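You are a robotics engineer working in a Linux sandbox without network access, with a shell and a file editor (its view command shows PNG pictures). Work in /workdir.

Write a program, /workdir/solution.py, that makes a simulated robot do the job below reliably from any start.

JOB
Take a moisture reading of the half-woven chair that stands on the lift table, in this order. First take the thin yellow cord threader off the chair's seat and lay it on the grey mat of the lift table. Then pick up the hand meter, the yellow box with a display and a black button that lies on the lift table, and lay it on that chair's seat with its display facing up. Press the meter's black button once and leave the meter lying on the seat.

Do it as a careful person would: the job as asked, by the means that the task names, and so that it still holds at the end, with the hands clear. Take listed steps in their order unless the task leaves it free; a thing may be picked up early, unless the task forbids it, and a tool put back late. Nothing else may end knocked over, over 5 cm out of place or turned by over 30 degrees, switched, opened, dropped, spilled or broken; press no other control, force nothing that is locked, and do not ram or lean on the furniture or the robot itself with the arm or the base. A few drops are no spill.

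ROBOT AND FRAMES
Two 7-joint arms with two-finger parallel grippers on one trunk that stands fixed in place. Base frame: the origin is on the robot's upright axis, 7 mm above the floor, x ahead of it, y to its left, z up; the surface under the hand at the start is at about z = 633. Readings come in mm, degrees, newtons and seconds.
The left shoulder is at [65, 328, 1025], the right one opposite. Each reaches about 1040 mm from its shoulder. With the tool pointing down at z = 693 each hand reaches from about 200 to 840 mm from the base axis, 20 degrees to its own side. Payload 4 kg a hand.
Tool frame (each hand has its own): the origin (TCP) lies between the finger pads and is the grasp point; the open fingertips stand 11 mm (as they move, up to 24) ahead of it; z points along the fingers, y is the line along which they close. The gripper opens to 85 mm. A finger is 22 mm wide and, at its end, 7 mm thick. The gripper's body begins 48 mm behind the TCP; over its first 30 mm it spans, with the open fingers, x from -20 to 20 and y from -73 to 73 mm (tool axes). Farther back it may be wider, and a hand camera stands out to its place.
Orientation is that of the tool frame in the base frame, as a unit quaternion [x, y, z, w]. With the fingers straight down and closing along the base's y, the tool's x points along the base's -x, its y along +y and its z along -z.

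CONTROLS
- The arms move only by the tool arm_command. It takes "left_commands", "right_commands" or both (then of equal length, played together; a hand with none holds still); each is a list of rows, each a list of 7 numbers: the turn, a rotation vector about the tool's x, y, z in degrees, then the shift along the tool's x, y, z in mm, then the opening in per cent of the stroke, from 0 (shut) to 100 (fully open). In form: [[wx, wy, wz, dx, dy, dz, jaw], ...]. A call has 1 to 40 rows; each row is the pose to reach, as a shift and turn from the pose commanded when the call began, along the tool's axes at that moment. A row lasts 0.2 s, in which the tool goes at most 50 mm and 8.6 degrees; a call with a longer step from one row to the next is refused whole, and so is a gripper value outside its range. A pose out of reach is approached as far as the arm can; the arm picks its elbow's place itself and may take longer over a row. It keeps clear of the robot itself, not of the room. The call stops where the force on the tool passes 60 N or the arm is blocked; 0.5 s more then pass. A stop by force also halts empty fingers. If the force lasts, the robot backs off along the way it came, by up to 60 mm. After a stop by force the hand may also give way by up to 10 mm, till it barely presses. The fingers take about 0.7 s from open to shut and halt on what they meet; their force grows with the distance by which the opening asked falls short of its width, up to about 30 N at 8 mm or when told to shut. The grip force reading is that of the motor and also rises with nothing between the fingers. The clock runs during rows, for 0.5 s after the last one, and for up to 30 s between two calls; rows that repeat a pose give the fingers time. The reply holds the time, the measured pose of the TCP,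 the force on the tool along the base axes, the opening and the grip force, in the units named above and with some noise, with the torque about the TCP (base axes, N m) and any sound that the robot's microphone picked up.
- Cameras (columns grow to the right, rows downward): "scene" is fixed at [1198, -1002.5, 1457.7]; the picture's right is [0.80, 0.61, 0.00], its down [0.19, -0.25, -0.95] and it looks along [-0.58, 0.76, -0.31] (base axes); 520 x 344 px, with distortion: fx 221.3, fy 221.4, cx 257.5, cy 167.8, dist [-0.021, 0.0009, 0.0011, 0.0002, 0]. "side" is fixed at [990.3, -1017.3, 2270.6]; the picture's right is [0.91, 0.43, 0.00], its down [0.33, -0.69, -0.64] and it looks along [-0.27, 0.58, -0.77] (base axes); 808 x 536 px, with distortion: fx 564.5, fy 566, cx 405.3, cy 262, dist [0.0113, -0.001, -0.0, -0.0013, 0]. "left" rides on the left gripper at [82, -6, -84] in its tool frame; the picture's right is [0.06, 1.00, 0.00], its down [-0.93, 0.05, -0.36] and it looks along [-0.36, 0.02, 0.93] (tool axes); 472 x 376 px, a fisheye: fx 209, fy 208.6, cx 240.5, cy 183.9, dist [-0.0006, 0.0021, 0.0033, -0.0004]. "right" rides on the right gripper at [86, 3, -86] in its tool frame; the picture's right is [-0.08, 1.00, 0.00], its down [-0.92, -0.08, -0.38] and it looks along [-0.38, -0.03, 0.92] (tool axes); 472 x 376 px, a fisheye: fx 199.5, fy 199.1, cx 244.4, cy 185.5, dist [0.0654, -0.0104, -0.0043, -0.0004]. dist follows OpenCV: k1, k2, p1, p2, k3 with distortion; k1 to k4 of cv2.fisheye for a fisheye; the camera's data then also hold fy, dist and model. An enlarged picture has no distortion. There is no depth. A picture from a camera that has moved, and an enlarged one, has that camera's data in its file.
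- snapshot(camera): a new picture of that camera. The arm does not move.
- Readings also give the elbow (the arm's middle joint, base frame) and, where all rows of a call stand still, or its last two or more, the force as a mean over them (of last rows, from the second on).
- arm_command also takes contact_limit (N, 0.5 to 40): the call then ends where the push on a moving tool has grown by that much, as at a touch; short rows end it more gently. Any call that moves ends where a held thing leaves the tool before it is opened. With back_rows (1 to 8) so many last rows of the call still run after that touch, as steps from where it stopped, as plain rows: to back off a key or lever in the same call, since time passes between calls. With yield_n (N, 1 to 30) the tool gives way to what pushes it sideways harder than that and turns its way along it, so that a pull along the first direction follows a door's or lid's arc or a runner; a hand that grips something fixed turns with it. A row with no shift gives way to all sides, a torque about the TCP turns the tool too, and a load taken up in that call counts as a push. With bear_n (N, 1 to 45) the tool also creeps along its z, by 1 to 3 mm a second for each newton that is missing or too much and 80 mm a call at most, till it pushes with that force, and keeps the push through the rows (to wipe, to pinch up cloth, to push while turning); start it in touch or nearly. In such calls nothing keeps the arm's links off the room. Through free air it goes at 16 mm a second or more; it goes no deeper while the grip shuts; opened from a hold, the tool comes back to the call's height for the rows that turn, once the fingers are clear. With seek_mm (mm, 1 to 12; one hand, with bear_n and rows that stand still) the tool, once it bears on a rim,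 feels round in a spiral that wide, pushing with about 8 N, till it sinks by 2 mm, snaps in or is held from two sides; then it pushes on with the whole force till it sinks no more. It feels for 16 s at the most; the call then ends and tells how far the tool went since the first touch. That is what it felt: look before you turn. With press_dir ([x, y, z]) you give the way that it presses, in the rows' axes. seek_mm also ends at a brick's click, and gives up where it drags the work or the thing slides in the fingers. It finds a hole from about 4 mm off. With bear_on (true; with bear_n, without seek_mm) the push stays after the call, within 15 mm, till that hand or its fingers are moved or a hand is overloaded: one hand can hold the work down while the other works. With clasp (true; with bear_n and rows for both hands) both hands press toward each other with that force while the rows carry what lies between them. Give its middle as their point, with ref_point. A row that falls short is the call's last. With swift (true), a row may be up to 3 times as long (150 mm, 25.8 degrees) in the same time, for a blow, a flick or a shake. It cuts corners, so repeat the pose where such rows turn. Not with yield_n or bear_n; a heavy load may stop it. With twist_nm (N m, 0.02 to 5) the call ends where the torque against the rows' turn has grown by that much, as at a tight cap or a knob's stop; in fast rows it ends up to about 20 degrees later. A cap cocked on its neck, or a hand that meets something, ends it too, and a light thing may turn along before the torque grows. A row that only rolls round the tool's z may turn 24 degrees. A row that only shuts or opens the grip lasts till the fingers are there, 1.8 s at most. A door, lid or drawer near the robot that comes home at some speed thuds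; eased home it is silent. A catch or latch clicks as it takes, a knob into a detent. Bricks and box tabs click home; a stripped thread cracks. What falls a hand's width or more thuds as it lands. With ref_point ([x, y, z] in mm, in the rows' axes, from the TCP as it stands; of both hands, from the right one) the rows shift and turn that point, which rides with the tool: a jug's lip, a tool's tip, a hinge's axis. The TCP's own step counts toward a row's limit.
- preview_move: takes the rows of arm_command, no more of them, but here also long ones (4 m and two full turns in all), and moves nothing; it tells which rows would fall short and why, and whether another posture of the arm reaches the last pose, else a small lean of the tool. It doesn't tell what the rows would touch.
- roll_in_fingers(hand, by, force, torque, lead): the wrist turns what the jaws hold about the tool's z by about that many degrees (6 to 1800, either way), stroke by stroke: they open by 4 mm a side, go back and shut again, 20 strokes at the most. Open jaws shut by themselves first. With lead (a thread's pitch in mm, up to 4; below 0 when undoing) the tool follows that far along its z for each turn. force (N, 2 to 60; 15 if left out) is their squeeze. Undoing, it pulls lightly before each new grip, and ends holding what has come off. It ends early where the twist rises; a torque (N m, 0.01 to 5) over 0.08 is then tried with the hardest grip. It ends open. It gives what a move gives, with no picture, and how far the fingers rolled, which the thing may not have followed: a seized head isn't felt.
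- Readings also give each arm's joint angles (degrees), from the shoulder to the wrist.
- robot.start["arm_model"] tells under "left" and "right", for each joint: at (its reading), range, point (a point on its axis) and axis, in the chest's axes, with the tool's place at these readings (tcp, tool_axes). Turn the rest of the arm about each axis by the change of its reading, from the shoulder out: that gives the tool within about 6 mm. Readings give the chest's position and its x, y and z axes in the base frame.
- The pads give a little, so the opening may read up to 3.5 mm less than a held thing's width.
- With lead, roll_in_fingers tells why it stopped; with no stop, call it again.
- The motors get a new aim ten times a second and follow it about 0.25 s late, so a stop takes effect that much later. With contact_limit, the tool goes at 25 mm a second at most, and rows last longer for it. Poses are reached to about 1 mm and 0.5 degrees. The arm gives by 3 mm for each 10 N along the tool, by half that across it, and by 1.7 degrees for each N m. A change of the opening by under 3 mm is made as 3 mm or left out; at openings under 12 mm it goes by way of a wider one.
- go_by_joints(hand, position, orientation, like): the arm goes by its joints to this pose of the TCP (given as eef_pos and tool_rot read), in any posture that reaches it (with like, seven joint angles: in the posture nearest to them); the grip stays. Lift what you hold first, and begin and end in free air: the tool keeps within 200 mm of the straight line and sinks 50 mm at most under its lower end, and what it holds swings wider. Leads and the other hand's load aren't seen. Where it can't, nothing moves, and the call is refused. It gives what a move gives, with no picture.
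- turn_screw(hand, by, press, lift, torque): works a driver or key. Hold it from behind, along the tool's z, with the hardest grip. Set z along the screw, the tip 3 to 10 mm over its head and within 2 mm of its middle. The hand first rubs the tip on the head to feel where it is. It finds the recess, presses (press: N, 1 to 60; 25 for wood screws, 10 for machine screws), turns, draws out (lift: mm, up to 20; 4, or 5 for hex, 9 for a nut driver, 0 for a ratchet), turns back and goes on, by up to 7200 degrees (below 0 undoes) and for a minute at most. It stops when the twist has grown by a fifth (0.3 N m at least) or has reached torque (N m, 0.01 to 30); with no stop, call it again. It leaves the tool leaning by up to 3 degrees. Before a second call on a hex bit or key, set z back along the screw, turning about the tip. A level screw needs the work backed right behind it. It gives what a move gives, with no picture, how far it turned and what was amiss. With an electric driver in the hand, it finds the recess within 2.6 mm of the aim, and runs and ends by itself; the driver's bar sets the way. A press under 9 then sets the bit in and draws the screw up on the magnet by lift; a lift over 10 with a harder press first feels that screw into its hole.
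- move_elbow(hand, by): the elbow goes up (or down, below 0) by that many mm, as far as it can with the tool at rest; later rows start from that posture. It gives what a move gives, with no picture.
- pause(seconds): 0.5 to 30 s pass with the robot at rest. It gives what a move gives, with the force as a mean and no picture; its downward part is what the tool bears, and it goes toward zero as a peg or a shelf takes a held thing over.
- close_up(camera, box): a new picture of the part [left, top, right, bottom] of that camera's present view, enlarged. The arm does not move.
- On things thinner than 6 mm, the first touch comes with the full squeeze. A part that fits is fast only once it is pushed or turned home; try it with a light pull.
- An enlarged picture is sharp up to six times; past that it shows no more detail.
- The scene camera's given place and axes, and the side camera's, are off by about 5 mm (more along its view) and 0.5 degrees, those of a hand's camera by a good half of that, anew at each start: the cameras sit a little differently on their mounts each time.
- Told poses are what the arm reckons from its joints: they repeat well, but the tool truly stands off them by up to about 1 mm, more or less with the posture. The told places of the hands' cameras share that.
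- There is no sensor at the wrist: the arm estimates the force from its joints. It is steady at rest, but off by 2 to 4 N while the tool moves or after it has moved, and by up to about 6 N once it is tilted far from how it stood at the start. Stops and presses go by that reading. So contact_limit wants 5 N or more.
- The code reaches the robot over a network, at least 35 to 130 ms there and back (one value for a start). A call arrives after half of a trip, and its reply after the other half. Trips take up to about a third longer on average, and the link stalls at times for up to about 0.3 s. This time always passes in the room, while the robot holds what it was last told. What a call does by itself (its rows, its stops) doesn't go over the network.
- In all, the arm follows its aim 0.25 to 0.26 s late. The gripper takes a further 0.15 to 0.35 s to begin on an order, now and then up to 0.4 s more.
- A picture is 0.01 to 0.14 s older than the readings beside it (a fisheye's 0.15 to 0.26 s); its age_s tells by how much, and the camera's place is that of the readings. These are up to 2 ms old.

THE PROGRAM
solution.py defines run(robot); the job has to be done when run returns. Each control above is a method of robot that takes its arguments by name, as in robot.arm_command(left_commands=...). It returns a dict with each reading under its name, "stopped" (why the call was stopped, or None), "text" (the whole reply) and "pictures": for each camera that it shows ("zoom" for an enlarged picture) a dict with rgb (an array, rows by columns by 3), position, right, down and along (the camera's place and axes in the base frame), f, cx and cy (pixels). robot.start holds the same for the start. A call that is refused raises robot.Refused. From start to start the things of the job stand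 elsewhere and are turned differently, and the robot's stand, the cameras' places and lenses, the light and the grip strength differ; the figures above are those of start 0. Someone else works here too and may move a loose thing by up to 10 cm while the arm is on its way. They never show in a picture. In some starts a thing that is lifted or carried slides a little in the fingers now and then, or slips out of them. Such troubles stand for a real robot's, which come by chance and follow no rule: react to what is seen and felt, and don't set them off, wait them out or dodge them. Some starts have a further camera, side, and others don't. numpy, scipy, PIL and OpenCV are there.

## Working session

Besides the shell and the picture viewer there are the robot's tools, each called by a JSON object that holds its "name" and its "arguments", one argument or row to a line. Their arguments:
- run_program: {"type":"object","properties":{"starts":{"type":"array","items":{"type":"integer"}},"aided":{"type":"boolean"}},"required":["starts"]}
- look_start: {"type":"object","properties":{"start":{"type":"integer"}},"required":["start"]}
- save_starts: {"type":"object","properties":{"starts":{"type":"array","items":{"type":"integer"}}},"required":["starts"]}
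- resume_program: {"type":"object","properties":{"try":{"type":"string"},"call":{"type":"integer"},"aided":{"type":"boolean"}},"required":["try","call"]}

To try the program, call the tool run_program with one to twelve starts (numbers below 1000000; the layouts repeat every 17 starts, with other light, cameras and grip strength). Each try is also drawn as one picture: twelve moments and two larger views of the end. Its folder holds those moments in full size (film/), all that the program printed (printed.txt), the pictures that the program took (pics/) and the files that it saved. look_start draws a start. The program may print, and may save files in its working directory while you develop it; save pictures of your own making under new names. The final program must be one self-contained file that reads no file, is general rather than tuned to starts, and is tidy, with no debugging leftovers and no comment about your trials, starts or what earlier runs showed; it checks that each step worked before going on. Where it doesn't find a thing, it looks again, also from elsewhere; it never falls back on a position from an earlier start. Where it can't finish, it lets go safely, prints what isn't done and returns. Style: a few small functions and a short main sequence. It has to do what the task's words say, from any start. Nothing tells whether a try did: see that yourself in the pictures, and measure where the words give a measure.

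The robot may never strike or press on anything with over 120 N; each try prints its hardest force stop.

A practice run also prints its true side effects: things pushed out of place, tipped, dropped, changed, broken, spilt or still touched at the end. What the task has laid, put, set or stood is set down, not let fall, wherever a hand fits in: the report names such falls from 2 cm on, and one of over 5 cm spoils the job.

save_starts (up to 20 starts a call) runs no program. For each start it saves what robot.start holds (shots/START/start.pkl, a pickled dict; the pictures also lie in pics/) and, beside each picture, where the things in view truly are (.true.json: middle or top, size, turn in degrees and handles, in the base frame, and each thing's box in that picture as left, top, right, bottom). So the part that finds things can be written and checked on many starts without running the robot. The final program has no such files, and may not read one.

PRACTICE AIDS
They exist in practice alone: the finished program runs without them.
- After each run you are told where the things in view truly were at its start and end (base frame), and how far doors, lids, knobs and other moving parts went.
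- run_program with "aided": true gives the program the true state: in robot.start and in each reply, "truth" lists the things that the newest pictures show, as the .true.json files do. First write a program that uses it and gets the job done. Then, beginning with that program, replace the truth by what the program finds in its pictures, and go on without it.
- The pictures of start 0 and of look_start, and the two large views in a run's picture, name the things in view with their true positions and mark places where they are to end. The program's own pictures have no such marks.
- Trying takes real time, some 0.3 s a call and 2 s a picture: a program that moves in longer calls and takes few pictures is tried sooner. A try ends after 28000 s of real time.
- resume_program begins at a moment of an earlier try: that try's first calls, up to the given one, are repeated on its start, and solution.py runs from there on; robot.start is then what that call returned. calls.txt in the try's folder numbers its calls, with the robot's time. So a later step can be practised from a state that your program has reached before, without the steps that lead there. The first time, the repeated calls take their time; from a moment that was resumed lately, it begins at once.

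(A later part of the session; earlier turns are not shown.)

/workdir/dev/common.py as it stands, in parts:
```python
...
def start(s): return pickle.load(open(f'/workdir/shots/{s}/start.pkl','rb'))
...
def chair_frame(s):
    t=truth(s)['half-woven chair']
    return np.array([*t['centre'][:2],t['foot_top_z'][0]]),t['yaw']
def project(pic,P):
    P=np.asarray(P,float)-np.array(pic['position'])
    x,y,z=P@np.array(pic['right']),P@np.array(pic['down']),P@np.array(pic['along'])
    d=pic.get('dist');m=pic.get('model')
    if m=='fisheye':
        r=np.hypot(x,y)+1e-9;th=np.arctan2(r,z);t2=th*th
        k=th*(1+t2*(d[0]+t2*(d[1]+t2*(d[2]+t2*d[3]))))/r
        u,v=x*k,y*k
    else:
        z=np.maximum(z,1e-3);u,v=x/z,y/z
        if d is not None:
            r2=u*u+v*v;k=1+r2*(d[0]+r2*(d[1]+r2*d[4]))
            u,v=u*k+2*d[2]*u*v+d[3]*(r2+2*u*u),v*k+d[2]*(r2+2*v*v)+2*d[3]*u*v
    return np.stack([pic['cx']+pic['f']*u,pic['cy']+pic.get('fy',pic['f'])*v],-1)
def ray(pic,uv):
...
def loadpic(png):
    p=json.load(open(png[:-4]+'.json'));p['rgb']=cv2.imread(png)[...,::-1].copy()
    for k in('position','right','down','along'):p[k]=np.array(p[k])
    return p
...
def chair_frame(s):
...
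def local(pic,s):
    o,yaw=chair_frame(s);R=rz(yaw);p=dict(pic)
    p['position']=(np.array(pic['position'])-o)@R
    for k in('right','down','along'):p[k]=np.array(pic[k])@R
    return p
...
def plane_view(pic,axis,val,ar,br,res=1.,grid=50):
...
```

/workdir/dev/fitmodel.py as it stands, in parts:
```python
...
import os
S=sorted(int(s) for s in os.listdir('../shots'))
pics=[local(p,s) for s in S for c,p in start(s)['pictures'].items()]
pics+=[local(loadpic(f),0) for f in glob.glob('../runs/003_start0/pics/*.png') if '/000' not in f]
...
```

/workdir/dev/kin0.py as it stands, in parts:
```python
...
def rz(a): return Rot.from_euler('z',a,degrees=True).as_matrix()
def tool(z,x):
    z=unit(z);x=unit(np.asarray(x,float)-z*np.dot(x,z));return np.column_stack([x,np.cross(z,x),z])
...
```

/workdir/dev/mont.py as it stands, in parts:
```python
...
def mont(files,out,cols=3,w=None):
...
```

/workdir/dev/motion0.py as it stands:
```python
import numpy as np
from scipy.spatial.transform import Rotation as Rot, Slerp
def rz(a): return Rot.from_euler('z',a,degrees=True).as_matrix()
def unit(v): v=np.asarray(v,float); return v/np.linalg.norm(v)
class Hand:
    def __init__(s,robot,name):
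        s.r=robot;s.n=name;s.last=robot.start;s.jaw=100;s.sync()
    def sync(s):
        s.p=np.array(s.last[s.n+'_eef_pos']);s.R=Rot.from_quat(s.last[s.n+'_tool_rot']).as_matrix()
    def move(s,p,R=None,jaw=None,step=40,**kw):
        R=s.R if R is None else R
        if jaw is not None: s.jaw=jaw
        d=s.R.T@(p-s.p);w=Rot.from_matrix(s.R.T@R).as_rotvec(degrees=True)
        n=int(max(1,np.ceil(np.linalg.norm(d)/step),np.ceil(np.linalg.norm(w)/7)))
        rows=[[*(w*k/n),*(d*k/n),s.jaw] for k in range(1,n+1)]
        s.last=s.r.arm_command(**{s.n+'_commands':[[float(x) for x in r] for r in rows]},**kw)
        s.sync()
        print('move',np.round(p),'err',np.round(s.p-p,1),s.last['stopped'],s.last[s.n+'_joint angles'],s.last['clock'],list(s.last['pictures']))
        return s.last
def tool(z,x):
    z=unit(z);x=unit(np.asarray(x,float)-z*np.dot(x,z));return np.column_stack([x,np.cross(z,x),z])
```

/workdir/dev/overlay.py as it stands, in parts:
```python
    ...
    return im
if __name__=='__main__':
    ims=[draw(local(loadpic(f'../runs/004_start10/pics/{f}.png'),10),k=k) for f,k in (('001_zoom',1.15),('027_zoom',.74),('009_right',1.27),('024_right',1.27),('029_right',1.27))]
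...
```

{"name": "save_starts", "arguments": {
  "starts": [65,71,82,88,99,105,116,122,34,35,36,38,39,40,41,42,43,44,45,46]
}}

```text
shots/65: start.pkl, pics/000_scene.true.json, pics/000_right.true.json, pics/000_left.true.json, pics/000_side.true.json
shots/71: start.pkl, pics/000_scene.true.json, pics/000_right.true.json, pics/000_left.true.json, pics/000_side.true.json
shots/82: start.pkl, pics/000_scene.true.json, pics/000_right.true.json, pics/000_left.true.json, pics/000_side.true.json
shots/88: start.pkl, pics/000_scene.true.json, pics/000_right.true.json, pics/000_left.true.json, pics/000_side.true.json
shots/99: start.pkl, pics/000_scene.true.json, pics/000_right.true.json, pics/000_left.true.json, pics/000_side.true.json
shots/105: start.pkl, pics/000_scene.true.json, pics/000_right.true.json, pics/000_left.true.json, pics/000_side.true.json
shots/116: start.pkl, pics/000_scene.true.json, pics/000_right.true.json, pics/000_left.true.json, pics/000_side.true.json
shots/122: start.pkl, pics/000_scene.true.json, pics/000_right.true.json, pics/000_left.true.json, pics/000_side.true.json
shots/34: start.pkl, pics/000_scene.true.json, pics/000_right.true.json, pics/000_left.true.json, pics/000_side.true.json
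shots/35: start.pkl, pics/000_scene.true.json, pics/000_right.true.json, pics/000_left.true.json, pics/000_side.true.json
shots/36: start.pkl, pics/000_scene.true.json, pics/000_right.true.json, pics/000_left.true.json, pics/000_side.true.json
shots/38: start.pkl, pics/000_scene.true.json, pics/000_right.true.json, pics/000_left.true.json, pics/000_side.true.json
shots/39: start.pkl, pics/000_scene.true.json, pics/000_right.true.json, pics/000_left.true.json, pics/000_side.true.json
shots/40: start.pkl, pics/000_scene.true.json, pics/000_right.true.json, pics/000_left.true.json, pics/000_side.true.json
shots/41: start.pkl, pics/000_scene.true.json, pics/000_right.true.json, pics/000_left.true.json, pics/000_side.true.json
shots/42: start.pkl, pics/000_scene.true.json, pics/000_right.true.json, pics/000_left.true.json, pics/000_side.true.json
shots/43: start.pkl, pics/000_scene.true.json, pics/000_right.true.json, pics/000_left.true.json, pics/000_side.true.json
shots/44: start.pkl, pics/000_scene.true.json, pics/000_right.true.json, pics/000_left.true.json, pics/000_side.true.json
shots/45: start.pkl, pics/000_scene.true.json, pics/000_right.true.json, pics/000_left.true.json, pics/000_side.true.json
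shots/46: start.pkl, pics/000_scene.true.json, pics/000_right.true.json, pics/000_left.true.json, pics/000_side.true.json
```

```bash
cd /workdir/dev && cat > chair1.py <<'EOF'
from common import *
import os,time,sys
HALF=[(225,-194,30,226,-194,350,16),(178,132,30,178,132,400,15.5),(180,144,520,184,186,730,15),(221,-170,301,181,105,300,8.5),
(200,-172,160,25,-31,158,10.5),(150,108,160,25,11,159,10.5),(5,-194,421,55,-194,421,12),(5,131,428,55,131,428,13),(206,-62,437,192,45,437,12.5),
(160,153,547,85,165,547,12),(75,166,547,10,169,547,12),(160,180,712,10,200,716,36)]
RODS=np.array(HALF+[(-a,b,c,-d,e,f,r) for a,b,c,d,e,f,r in HALF],float)
rng=np.random.default_rng(0)
def beads(rods,step):
    out=[]
    for *ends,r in rods:
        a,b=np.reshape(ends,(2,3));n=int(np.linalg.norm(b-a)/step)+2
        out+=[[*p,*((b-a)/np.linalg.norm(b-a)),r] for p in np.linspace(a,b,n)]
    return np.array(out)
def field(rgb,sig):
    L=cv2.GaussianBlur(np.log(rgb.astype(np.float32)+15),(0,0),0.8)
    gx,gy=cv2.Sobel(L,-1,1,0)/8,cv2.Sobel(L,-1,0,1)/8
    a,b,c=(gx*gx).sum(2),(gy*gy).sum(2),(gx*gy).sum(2)
    F=np.dstack([b-a,-2*c])/(a+b+0.1**2)[...,None]
    warm=np.clip((L[...,0]-L[...,2])/.25,0,1)
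    return cv2.GaussianBlur(np.dstack([F,warm]),(0,0),sig)
def pick(img,uv):
    sh=uv.shape[:-1];uv=uv.reshape(-1,sh[-1],2).astype(np.float32)
    return cv2.remap(img,uv,None,cv2.INTER_LINEAR).reshape(*sh,-1)
def turn(poses,V):
    a=np.radians(poses[:,3:4]);c,s=np.cos(a),np.sin(a)
    return np.stack([c*V[:,0]-s*V[:,1],s*V[:,0]+c*V[:,1],0*c+V[:,2]],-1)
def score(pics,fields,poses,B,ww=.1):
    P=turn(poses,B[:,:3])+poses[:,None,:3];D=turn(poses,B[:,3:6]);tot=0
    for p,F in zip(pics,fields):
        n=np.cross(P-p['position'],D);n*=(B[:,6]/np.linalg.norm(n,axis=-1))[...,None]
        uv=project(p,P);side=project(p,P+n)-uv;e=project(p,P+D)-uv;a=2*np.arctan2(e[...,1],e[...,0])
        f=pick(F,uv+side)+pick(F,uv-side)
        tot=tot+((f[...,0]*np.cos(a)+f[...,1]*np.sin(a))*(.3+pick(F,uv)[...,2])).mean(1)
    return tot
def find(pics):
    poses=np.stack(np.meshgrid(np.arange(300,1150,40.),np.arange(-800,801,40.),[640.],np.arange(0,360,12.)),-1).reshape(-1,4)
    for blur,keep,kids,step in ((20,600,12,70),(10,200,20,50),(6,40,40,40),(3,15,60,25),(2,8,60,25),(1.5,1,1,25)):
        fields=[field(p['rgb'],max(.5,blur*p['f']/(1300 if p['model']=='radial' else 700))) for p in pics];B=beads(RODS,step)
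        sc=np.concatenate([score(pics,fields,poses[i:i+1000],B) for i in range(0,len(poses),1000)])
        o=np.argsort(-sc)[:keep];best=poses[o]
        if blur==6: far=np.linalg.norm((poses-best[0])[:,:2],axis=1)>80;second=sc[far].max()/sc.max() if far.any() else 0
        poses=np.vstack([best,np.repeat(best,kids,0)+rng.normal(size=(keep*kids,4))*blur*np.array([.7,.7,.4,.2])])
    return best[0],sc.max(),second
if __name__=='__main__':
  np.set_printoptions(suppress=True,precision=1)
  S=sorted(int(s) for s in os.listdir('../shots'))[int(sys.argv[1])::2]
  for s in S:
    t=time.time();st=start(s);pose,sc,second=find([st['pictures'][c] for c in('scene','left','right')]);o,yaw=chair_frame(s)
    print(s,s%17,pose[:3]-o,round((pose[3]-yaw+180)%360-180,1),round(sc,2),round(second,2),round(time.time()-t,1),flush=True)
EOF
export OMP_NUM_THREADS=1 OPENBLAS_NUM_THREADS=1; python3 chair1.py 0 > /tmp/a & python3 chair1.py 1 > /tmp/b; wait; cat /tmp/a /tmp/b | sort -n
```

```text
0 0 [-5.   3.   4.1] 0.8 1.76 0.52 2.7
1 1 [ 3.2  0.4 -3.5] -0.2 1.91 0.77 2.6
2 2 [ 2.3  1.  -0.5] -0.2 2.35 0.51 2.6
3 3 [-7.6 -4.7  0.3] -0.4 1.52 0.7 2.6
4 4 [ 5.4 -0.5 -3.1] -0.4 1.87 0.61 2.6
5 5 [-2.4 -2.8  6. ] -0.0 1.98 0.58 2.5
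6 6 [ 1.9 -3.3  8.6] -0.8 1.3 0.64 2.6
7 7 [-0.3 -2.  -4.1] 0.0 1.99 0.54 2.6
8 8 [-4.2  2.7  2.5] 0.2 1.78 0.51 2.6
9 9 [ 2.9  2.9 -2.1] 0.1 1.66 0.8 2.5
10 10 [-1.4 -0.7 -2.9] -1.0 1.61 0.62 2.6
11 11 [-3.3  0.7  0.7] 0.6 1.83 0.55 2.4
12 12 [ 0.9  1.8 -0.2] 0.1 1.82 0.73 2.6
13 13 [-1.8 -2.8 -0.5] -0.2 1.61 0.53 2.5
14 14 [-2.4 -3.3  5.5] -0.2 1.6 0.67 2.5
15 15 [-19.9  -4.2  -3.8] 1.1 1.54 0.56 2.5
16 16 [-0.2 -4.1  0.4] -0.4 2.1 0.82 2.5
17 0 [ 1.2 -0.1 -4.9] -0.1 1.89 0.68 2.5
18 1 [-3.5  8.7 -0.8] 0.9 1.79 0.66 2.5
19 2 [-2.8  0.2 -1.4] -0.0 1.91 0.53 2.6
20 3 [ -0.3  -6.2 -17.7] 0.5 1.74 0.67 2.6
21 4 [-2.6  3.9  0.3] -0.7 1.98 0.76 2.5
22 5 [-0.9  0.6 -1.3] -0.0 2.15 0.61 2.6
23 6 [-13.3  -2.5  -7.1] 0.8 1.5 0.62 2.6
24 7 [ 1.7 -1.7 -0.5] -0.4 2.08 0.59 2.6
25 8 [-3.8  0.6  3.1] -0.3 1.76 0.62 2.6
26 9 [ 3.7 -2.1  5.1] -0.4 1.74 0.59 2.7
27 10 [-6.6 -1.9 -9.8] 0.3 1.78 0.56 2.7
28 11 [ 5.4 -1.9 -3.3] -0.4 1.89 0.62 2.5
29 12 [-0.2 -1.7  3.9] 0.1 2.26 0.52 2.6
30 13 [-2.5 -5.8  1.8] -0.1 2.14 0.52 2.6
31 14 [ 7.1  5.3 -8.4] -0.1 1.9 0.68 2.6
32 15 [ 4.2 -2.4 -5.2] 0.1 1.8 0.56 2.6
33 16 [ 0.4 -1.6 -0.8] 0.1 1.79 0.59 2.6
34 0 [-4.4 -0.8  1.8] -0.7 1.68 0.69 2.5
35 1 [-1.4 -5.9 -4.8] -0.5 1.74 0.59 2.6
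36 2 [-7.6  2.1 -0.8] 0.7 2.17 0.62 2.4
37 3 [ 7.3 -1.1 -5.4] -0.3 1.77 0.68 2.5
38 4 [1.5 3.2 0.7] -0.2 2.04 0.5 2.6
39 5 [-8.1  6.   2.9] 0.4 1.64 0.55 2.5
40 6 [-8.6 -0.9 -2.2] -1.5 1.93 0.54 2.7
41 7 [-9.9  5.5  2.7] -0.0 1.49 0.66 2.6
42 8 [ 5.9 -1.6 -0.9] 0.6 1.73 0.66 2.5
43 9 [-3.  -2.2 -6.9] -0.7 2.0 0.51 2.6
44 10 [-6.1  0.3 -4.9] -0.0 1.69 0.62 2.6
45 11 [ 4.3 -0.1 -2.8] -0.3 2.37 0.55 2.6
46 12 [ 3.6 -1.2 -1.5] -0.3 1.63 0.62 2.5
48 14 [ 0.8 -6.   4.5] -0.1 1.81 0.58 2.6
54 3 [-5.2 -1.2 -9. ] 0.0 1.77 0.62 2.5
65 14 [ 7.1  1.7 -4.5] 0.5 1.89 0.58 2.6
71 3 [-0.9 -3.9  1.7] -0.8 1.47 0.72 2.5
82 14 [ 3.6 -2.1 -7.7] 0.1 1.71 0.59 2.5
88 3 [ 1.3 -0.3 -0.5] -0.3 1.66 0.65 2.5
99 14 [-0.8 -5.5 -0.8] -0.5 1.78 0.54 2.5
105 3 [  8.    1.7 -10.2] -0.1 1.8 0.66 2.5
116 14 [-7.6  0.3  2.2] -1.0 1.7 0.63 2.6
122 3 [ 1.2 -0.6 -9. ] 0.3 1.97 0.59 2.4
```

```bash
cd /workdir/dev && cat > t2.py <<'EOF'
from common import *;from mont import mont
import os
from scipy.spatial.transform import Rotation as Rot
def tl(pic,p,R):
    q=dict(pic);q['position']=(np.array(pic['position'])-p)@R
    for k in('right','down','along'):q[k]=np.array(pic[k])@R
    return q
C=[]
for s in sorted(int(s) for s in os.listdir('../shots')):
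    st=start(s)
    for h in('left','right'):
        for c in('scene','side'):
            q=tl(st['pictures'][c],np.array(st[h+'_eef_pos']),Rot.from_quat(st[h+'_tool_rot']).as_matrix())
            v=q['position']-[0,0,-130];d=np.linalg.norm(v)
            C.append((abs(v[0])/d,abs(v[1])/d,q['f']/d,q,s,h))
ims=[]
for ax,i in(('y',1),('x',0)):
    for c in sorted(C,key=lambda c:-c[i]**6*c[2])[:4 if i else 2]:
        print(ax,c[4:],c[3]['position'].round());ims.append(cv2.convertScaleAbs(plane_view(c[3],ax,0,(-150,150),(-400,40),1),alpha=1.7))
mont(ims,'../tmp/m.png',6)
EOF
python3 t2.py
```

```text
y (26, 'left') [ 217.  659. -262.]
y (116, 'left') [  35. 1012. -358.]
y (48, 'right') [ -45. 1869. -888.]
y (3, 'right') [ -86. 1699. -685.]
x (33, 'right') [ 912.  -50. -469.]
x (12, 'right') [-1210.  -163.  -234.]
```

View /workdir/tmp/m.png

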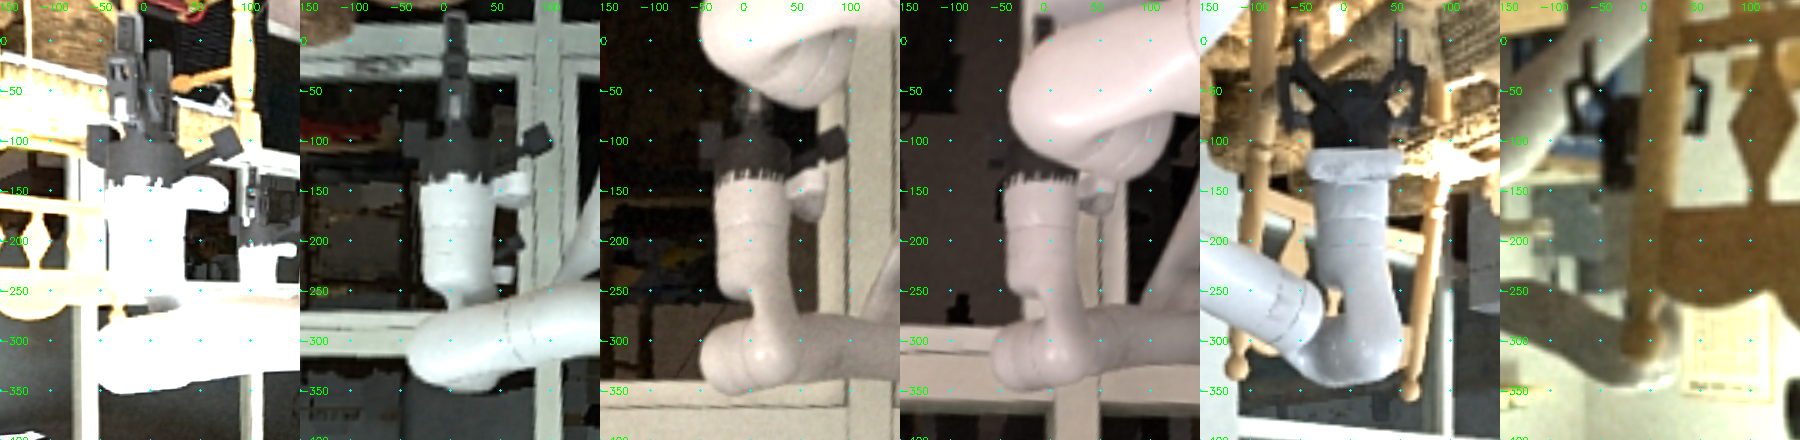

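View /workdir/runs/004_start10/pics/027_zoom.png

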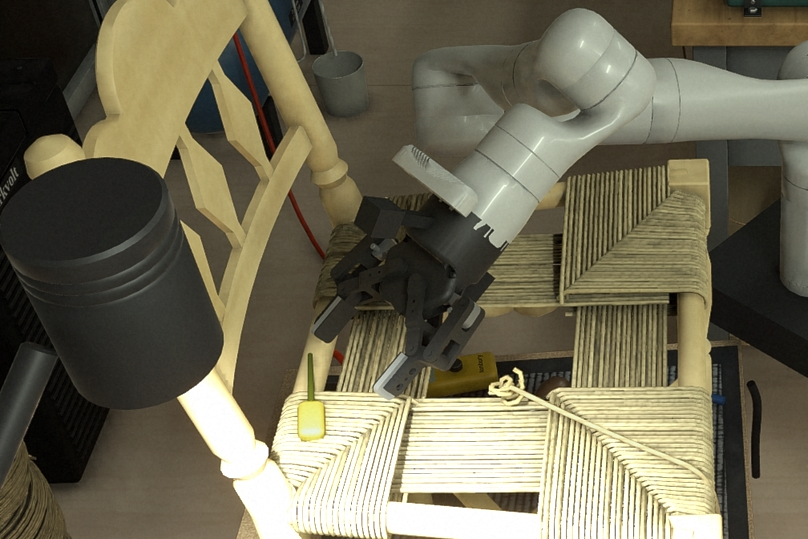

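```bash
cd /workdir && cp dev/kin0.py solution.py && sed -n '/^class Hand/,/^def tool/p' dev/motion0.py | head -n -1 | grep -v "print('move'" >> solution.py && cat >> solution.py <<'EOF'
def run(robot):
    T={t['name']:t for t in robot.start['truth']}
    c=T['half-woven chair'];o=np.array([*c['centre'][:2],c['foot_top_z'][0]]);C=rz(c['yaw'])
    W=lambda p:o+C@np.array(p,float)
    h=Hand(robot,'right')
    h.move(h.p+[0,0,20],jaw=0);h.move(h.p,jaw=0)
    R=C@tool([0,0,-1],[1,0,0])
    pts=[(x,y) for i,y in enumerate((-190,-160,-130,-100,-80,-50,-10,30,70,100)) for x in (10,40,75,105,135,165,195)[::1 if i%2 else -1] if not (y>60)]
    for x,y in pts:
        h.move(W([x,y,455+24+5]),R)
        if np.linalg.norm(h.p-W([x,y,484]))>3: print('short',x,y);continue
        r=h.move(W([x,y,405+24]),R,step=2.5,contact_limit=6)
        p=(h.p-o)@C
        print(x,y,(p-[0,0,24]).round(1),r['right_force'],str(r['stopped'])[:60],r['clock'])
        h.move(W([x,y,484]),R)
    print(r['text'])
EOF
```

```text
(no output)
```

{"name": "run_program", "arguments": {
  "starts": [10],
  "aided": true
}}

```text
start 10: the program ran to its end; ended at 177 s after 132 calls; force stops 0; side effects: none; picture: runs/006_start10/film.png
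truly, at the start (base frame, mm): cord threader middle [768.0, -326.0, 1091.0], turned -127.0 degrees; lift table mat top [571.0, -219.0, 643.0], turned -140.0 degrees; moisture meter middle [439.0, -630.0, 656.0], turned -126.0 degrees; half-woven chair middle [637.0, -280.0, 1038.0], turned -138.0 degrees; moisture meter read button middle [425.0, -620.0, 674.0], slid to -0.0 (shut 0.0, open 4.0); dark tie cord middle [323.0, -428.0, 797.0]
truly, at the end (base frame, mm): cord threader middle [768.0, -326.0, 1091.0], turned -127.0 degrees; lift table mat top [571.0, -219.0, 643.0], turned -140.0 degrees; moisture meter middle [439.0, -630.0, 656.0], turned -126.0 degrees; half-woven chair middle [637.0, -280.0, 1038.0], turned -138.0 degrees; moisture meter read button middle [425.0, -620.0, 674.0], slid to -0.0 (shut 0.0, open 4.0); dark tie cord middle [323.0, -428.0, 797.0]
truly, parts that move: moisture meter read button slides from 0 (shut) to 4 (open) mm: -0 at the start, -0 to -0 on the way, -0 at the end
] [-1.0, 2.4, 2.2] stopped in row 9 (right hand): the force on the tool changed 118.8
165 -100 [ 165.  -100.8  449.2] [0.6, -0.1, 2.0] stopped in row 7 (right hand): the force on the tool changed 122.3
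195 -100 [194.5 -99.9 452.5] [0.3, -0.3, -0.5] stopped in row 6 (right hand): the force on the tool changed 125.6
195 -80 [195.5 -80.1 452.7] [-1.0, -1.0, -0.4] stopped in row 6 (right hand): the force on the tool changed 128.8
165 -80 [164.5 -79.7 449.9] [-0.2, -0.3, 0.9] stopped in row 7 (right hand): the force on the tool changed 132.3
135 -80 [134.9 -79.2 447.2] [-0.4, -1.4, 2.1] stopped in row 7 (right hand): the force on the tool changed 135.8
105 -80 [104.9 -79.7 443.8] [1.1, -2.4, 1.7] stopped in row 9 (right hand): the force on the tool changed 139.5
75 -80 [ 75.6 -80.2 440.5] [-1.5, -1.3, 1.5] stopped in row 10 (right hand): the force on the tool change 143.6
40 -80 [ 40.1 -80.4 416.8] [1.0, -1.4, 0.1] stopped in row 20 (right hand): the force on the tool change 149.6
short 10 -80
short 10 -50
short 40 -50
short 75 -50
short 105 -50
135 -50 [135.  -49.9 438.7] [-1.2, 0.0, 2.1] stopped in row 11 (right hand): the force on the tool change 158.4
165 -50 [164.8 -50.  438.6] [-0.4, 0.1, 1.6] stopped in row 11 (right hand): the force on the tool change 162.6
195 -50 [194.6 -49.7 448.7] [0.5, -0.1, 0.0] stopped in row 7 (right hand): the force on the tool changed 166.0
short 195 -10
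short 165 -10
short 135 -10
short 105 -10
short 75 -10
short 40 -10
short 10 -10
short 10 30
short 40 30
short 75 30
short 105 30
short 135 30
short 165 30
short 195 30
clock: 166.0
left_eef_pos: [373.4, 335.9, 1129.3]
left_tool_rot: [-0.001, 1.0, 0.002, 0.0]
left_force: [0.6, 0.8, 0.7]
left_torque: [-0.19, 0.06, 0.11]
left_finger_gap: 85.2
left_finger_force: 0.0
left_joint angles: [109.1, -33.3, 66.5, 92.8, 30.9, 100.3, 139.3]
left_elbow: [143.0, 540.1, 1379.9]
right_eef_pos: [459.1, -373.3, 1115.7]
right_tool_rot: [-0.357, 0.934, -0.001, -0.002]
right_force: [0.5, -0.1, 0.0]
right_torque: [0.09, -0.04, -0.06]
right_finger_gap: 0.0
right_finger_force: 49.3
right_joint angles: [128.8, -53.1, 63.7, 81.4, 52.9, 116.3, 173.8]
right_elbow: [276.0, -584.1, 1282.0]
right joints allow a turn about the tool's z of: [360.0, 0.0]
chest position: [0.1, 0.1, 1024.7]
chest axes: [[1.0, 0.0, 0.0], [0.0, 1.0, 0.0], [0.0, 0.0, 1.0]]
stopped in row 7 (right hand): the force on the tool changed by as much as was asked; the commanded pose now lies on the row's line, as far along as the tool got
```

```bash
cd /workdir && grep -E "^(short|[0-9])" runs/006_start10/printed.txt | sed 's/stopped in row//; s/(right hand.*change[d]*//' | cut -c1-70 | head -36 | paste - - 
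```

```text
195 -190 [ 195.  -190.2  447.5] [0.0, -0.1, 0.6]  7  5.8	165 -190 [ 164.6 -190.1  438.5] [0.2, -0.9, 3.1]  11  10.0
135 -190 [ 135.5 -190.1  438.6] [-0.5, 0.4, 1.2]  11  14.2	105 -190 [ 104.8 -189.4  438.7] [0.3, 0.4, 1.2]  10  18.3
75 -190 [  74.9 -189.5  438.7] [0.5, -0.9, 1.5]  11  22.6	40 -190 [  40.2 -189.9  432.6] [0.9, -1.6, 1.9]  13  27.3
10 -190 [   9.9 -188.3  432.6] [0.5, -0.3, 0.7]  14  32.0	10 -160 [   9.9 -159.7  422.6] [-0.2, -0.2, 1.0]  18  37.6
40 -160 [  40.4 -160.2  422.6] [-0.4, -1.4, -0.2]  18  43.2	75 -160 [  74.3 -159.4  438.6] [-0.4, 0.3, 0.1]  11  47.5
105 -160 [ 105.2 -160.1  438.7] [0.3, -0.8, -0.5]  11  51.9	135 -160 [ 134.7 -159.8  438.6] [1.5, -2.2, 1.4]  11  56.3
165 -160 [ 165.2 -160.4  438.7] [1.4, -0.4, 1.8]  11  60.6	195 -160 [ 195.2 -159.9  438.4] [0.5, -1.0, 1.2]  10  64.7
195 -130 [ 195.2 -129.8  451.7] [-0.4, -0.5, 1.5]  6  67.8	165 -130 [ 165.1 -129.6  447.2] [0.1, -1.7, 1.2]  7  71.4
135 -130 [ 134.4 -129.1  441.8] [1.4, -0.3, 1.0]  9  75.3	105 -130 [ 104.7 -129.4  438.6] [1.0, -2.2, 1.4]  11  79.5
75 -130 [  74.3 -130.1  438.5] [0.3, -0.3, 1.5]  11  83.7	40 -130 [  39.9 -129.3  422.7] [-0.5, -1.9, 2.5]  17  89.3
10 -130 [   9.7 -129.6  422.7] [0.6, -0.7, 1.4]  17  94.8	10 -100 [ 10.  -99.9 422.6] [1.5, -1.9, 1.4]  18  100.5
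40 -100 [ 40.1 -99.8 422.7] [0.3, -1.1, 1.0]  18  106.4	75 -100 [ 75.2 -99.9 438.5] [-0.5, -0.4, 1.2]  12  110.8
105 -100 [ 104.8 -100.7  442.2] [-0.5, -0.6, 1.7]  10  115.0	135 -100 [ 135.1 -100.5  445.8] [-1.0, 2.4, 2.2]  9  118.8
165 -100 [ 165.  -100.8  449.2] [0.6, -0.1, 2.0]  7  122.3	195 -100 [194.5 -99.9 452.5] [0.3, -0.3, -0.5]  6  125.6
195 -80 [195.5 -80.1 452.7] [-1.0, -1.0, -0.4]  6  128.8	165 -80 [164.5 -79.7 449.9] [-0.2, -0.3, 0.9]  7  132.3
135 -80 [134.9 -79.2 447.2] [-0.4, -1.4, 2.1]  7  135.8	105 -80 [104.9 -79.7 443.8] [1.1, -2.4, 1.7]  9  139.5
75 -80 [ 75.6 -80.2 440.5] [-1.5, -1.3, 1.5]  10  143.6	40 -80 [ 40.1 -80.4 416.8] [1.0, -1.4, 0.1]  20  149.6
short 10 -80	short 10 -50
```

```bash
cd /workdir/dev && cat >> common.py <<'EOF'
def tl(pic,p,R):
    q=dict(pic);q['position']=(np.array(pic['position'])-p)@R
    for k in('right','down','along'):q[k]=np.array(pic[k])@R
    return q
EOF
python3 -c "
from common import *;from mont import mont
ims=[]
p=tl(loadpic('../runs/003_start0/pics/034_zoom.png'),np.array([580,-511,633]),rz(156+90));print(p['position'])
ims.append(plane_view(p,'z',26,(-85,85),(-45,45),.3,10))
p=tl(loadpic('../runs/003_start0/pics/030_zoom.png'),np.array([580,-511,633]),rz(156+90));print(p['position'])
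ims.append(plane_view(p,'z',26,(-85,85),(-45,45),.3,10))
for f,ax in(('027','z'),('026','y'),('025','z'),('021','z')):
    p=tl(loadpic(f'../runs/004_start10/pics/{f}_zoom.png'),np.array([768,-326,1091]),rz(-127));print(p['position'])
    ims.append(plane_view(p,ax,0,(-85,85),(-45,45),.3,10))
mont(ims,'../tmp/m.png',3)
"
```

```text
[  35.61073453 -112.43645132  235.7       ]
[  24.89413964 -151.79829318  436.2       ]
[-875.38196705 -158.66814983  846.7       ]
[351.96222777 792.12124717 306.3       ]
[ 25.86478747 -72.54145552 142.        ]
[  57.81888687 -140.36907181  156.6       ]
```

View /workdir/tmp/m.png

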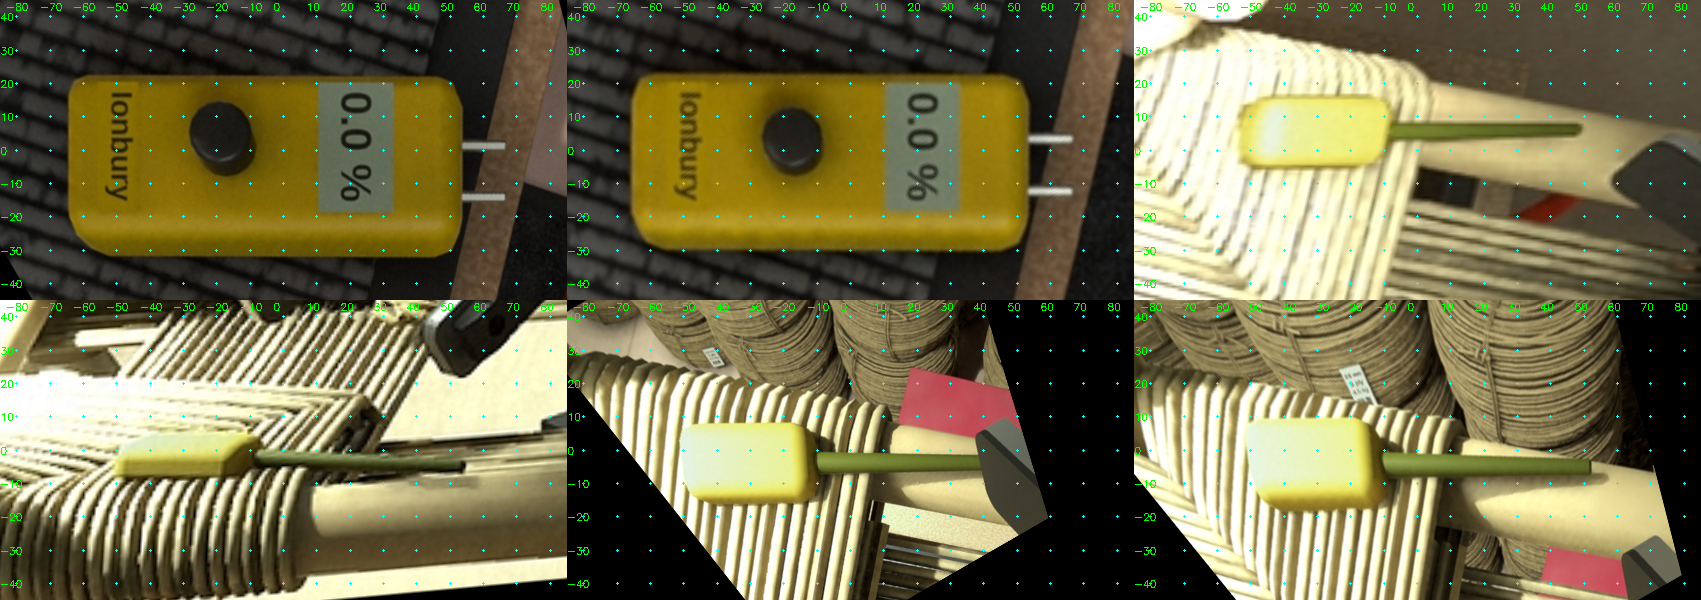

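```bash
cd /workdir/dev && python3 -c "
from common import *;from mont import mont
def tri(obs):
    A=np.zeros((3,3));b=np.zeros(3)
    for p,uv in obs:
        d=ray(p,uv);M=np.eye(3)-np.outer(d,d);A+=M;b+=M@p['position']
    return np.linalg.solve(A,b).round()
P=start(0)['pictures']
print('lamp',tri([(local(P['scene'],0),(381,87)),(local(P['side'],0),(631,135))]))
print('head',tri([(P['scene'],(199,79)),(P['side'],(207,37))]))
ims=[cv2.convertScaleAbs(plane_view(start(s)['pictures']['side'],'z',896,(-200,250),(-500,500),2),alpha=2) for s in (10,12,0)]
ims.append(cv2.convertScaleAbs(plane_view(start(3)['pictures']['scene'],'x',130,(-500,500),(500,1500),2),alpha=2.5))
mont([np.hstack(ims)],'../tmp/m.png',1)
"
```

```text
lamp [-389.   68.  863.]
head [  -2.  -39. 1560.]
```

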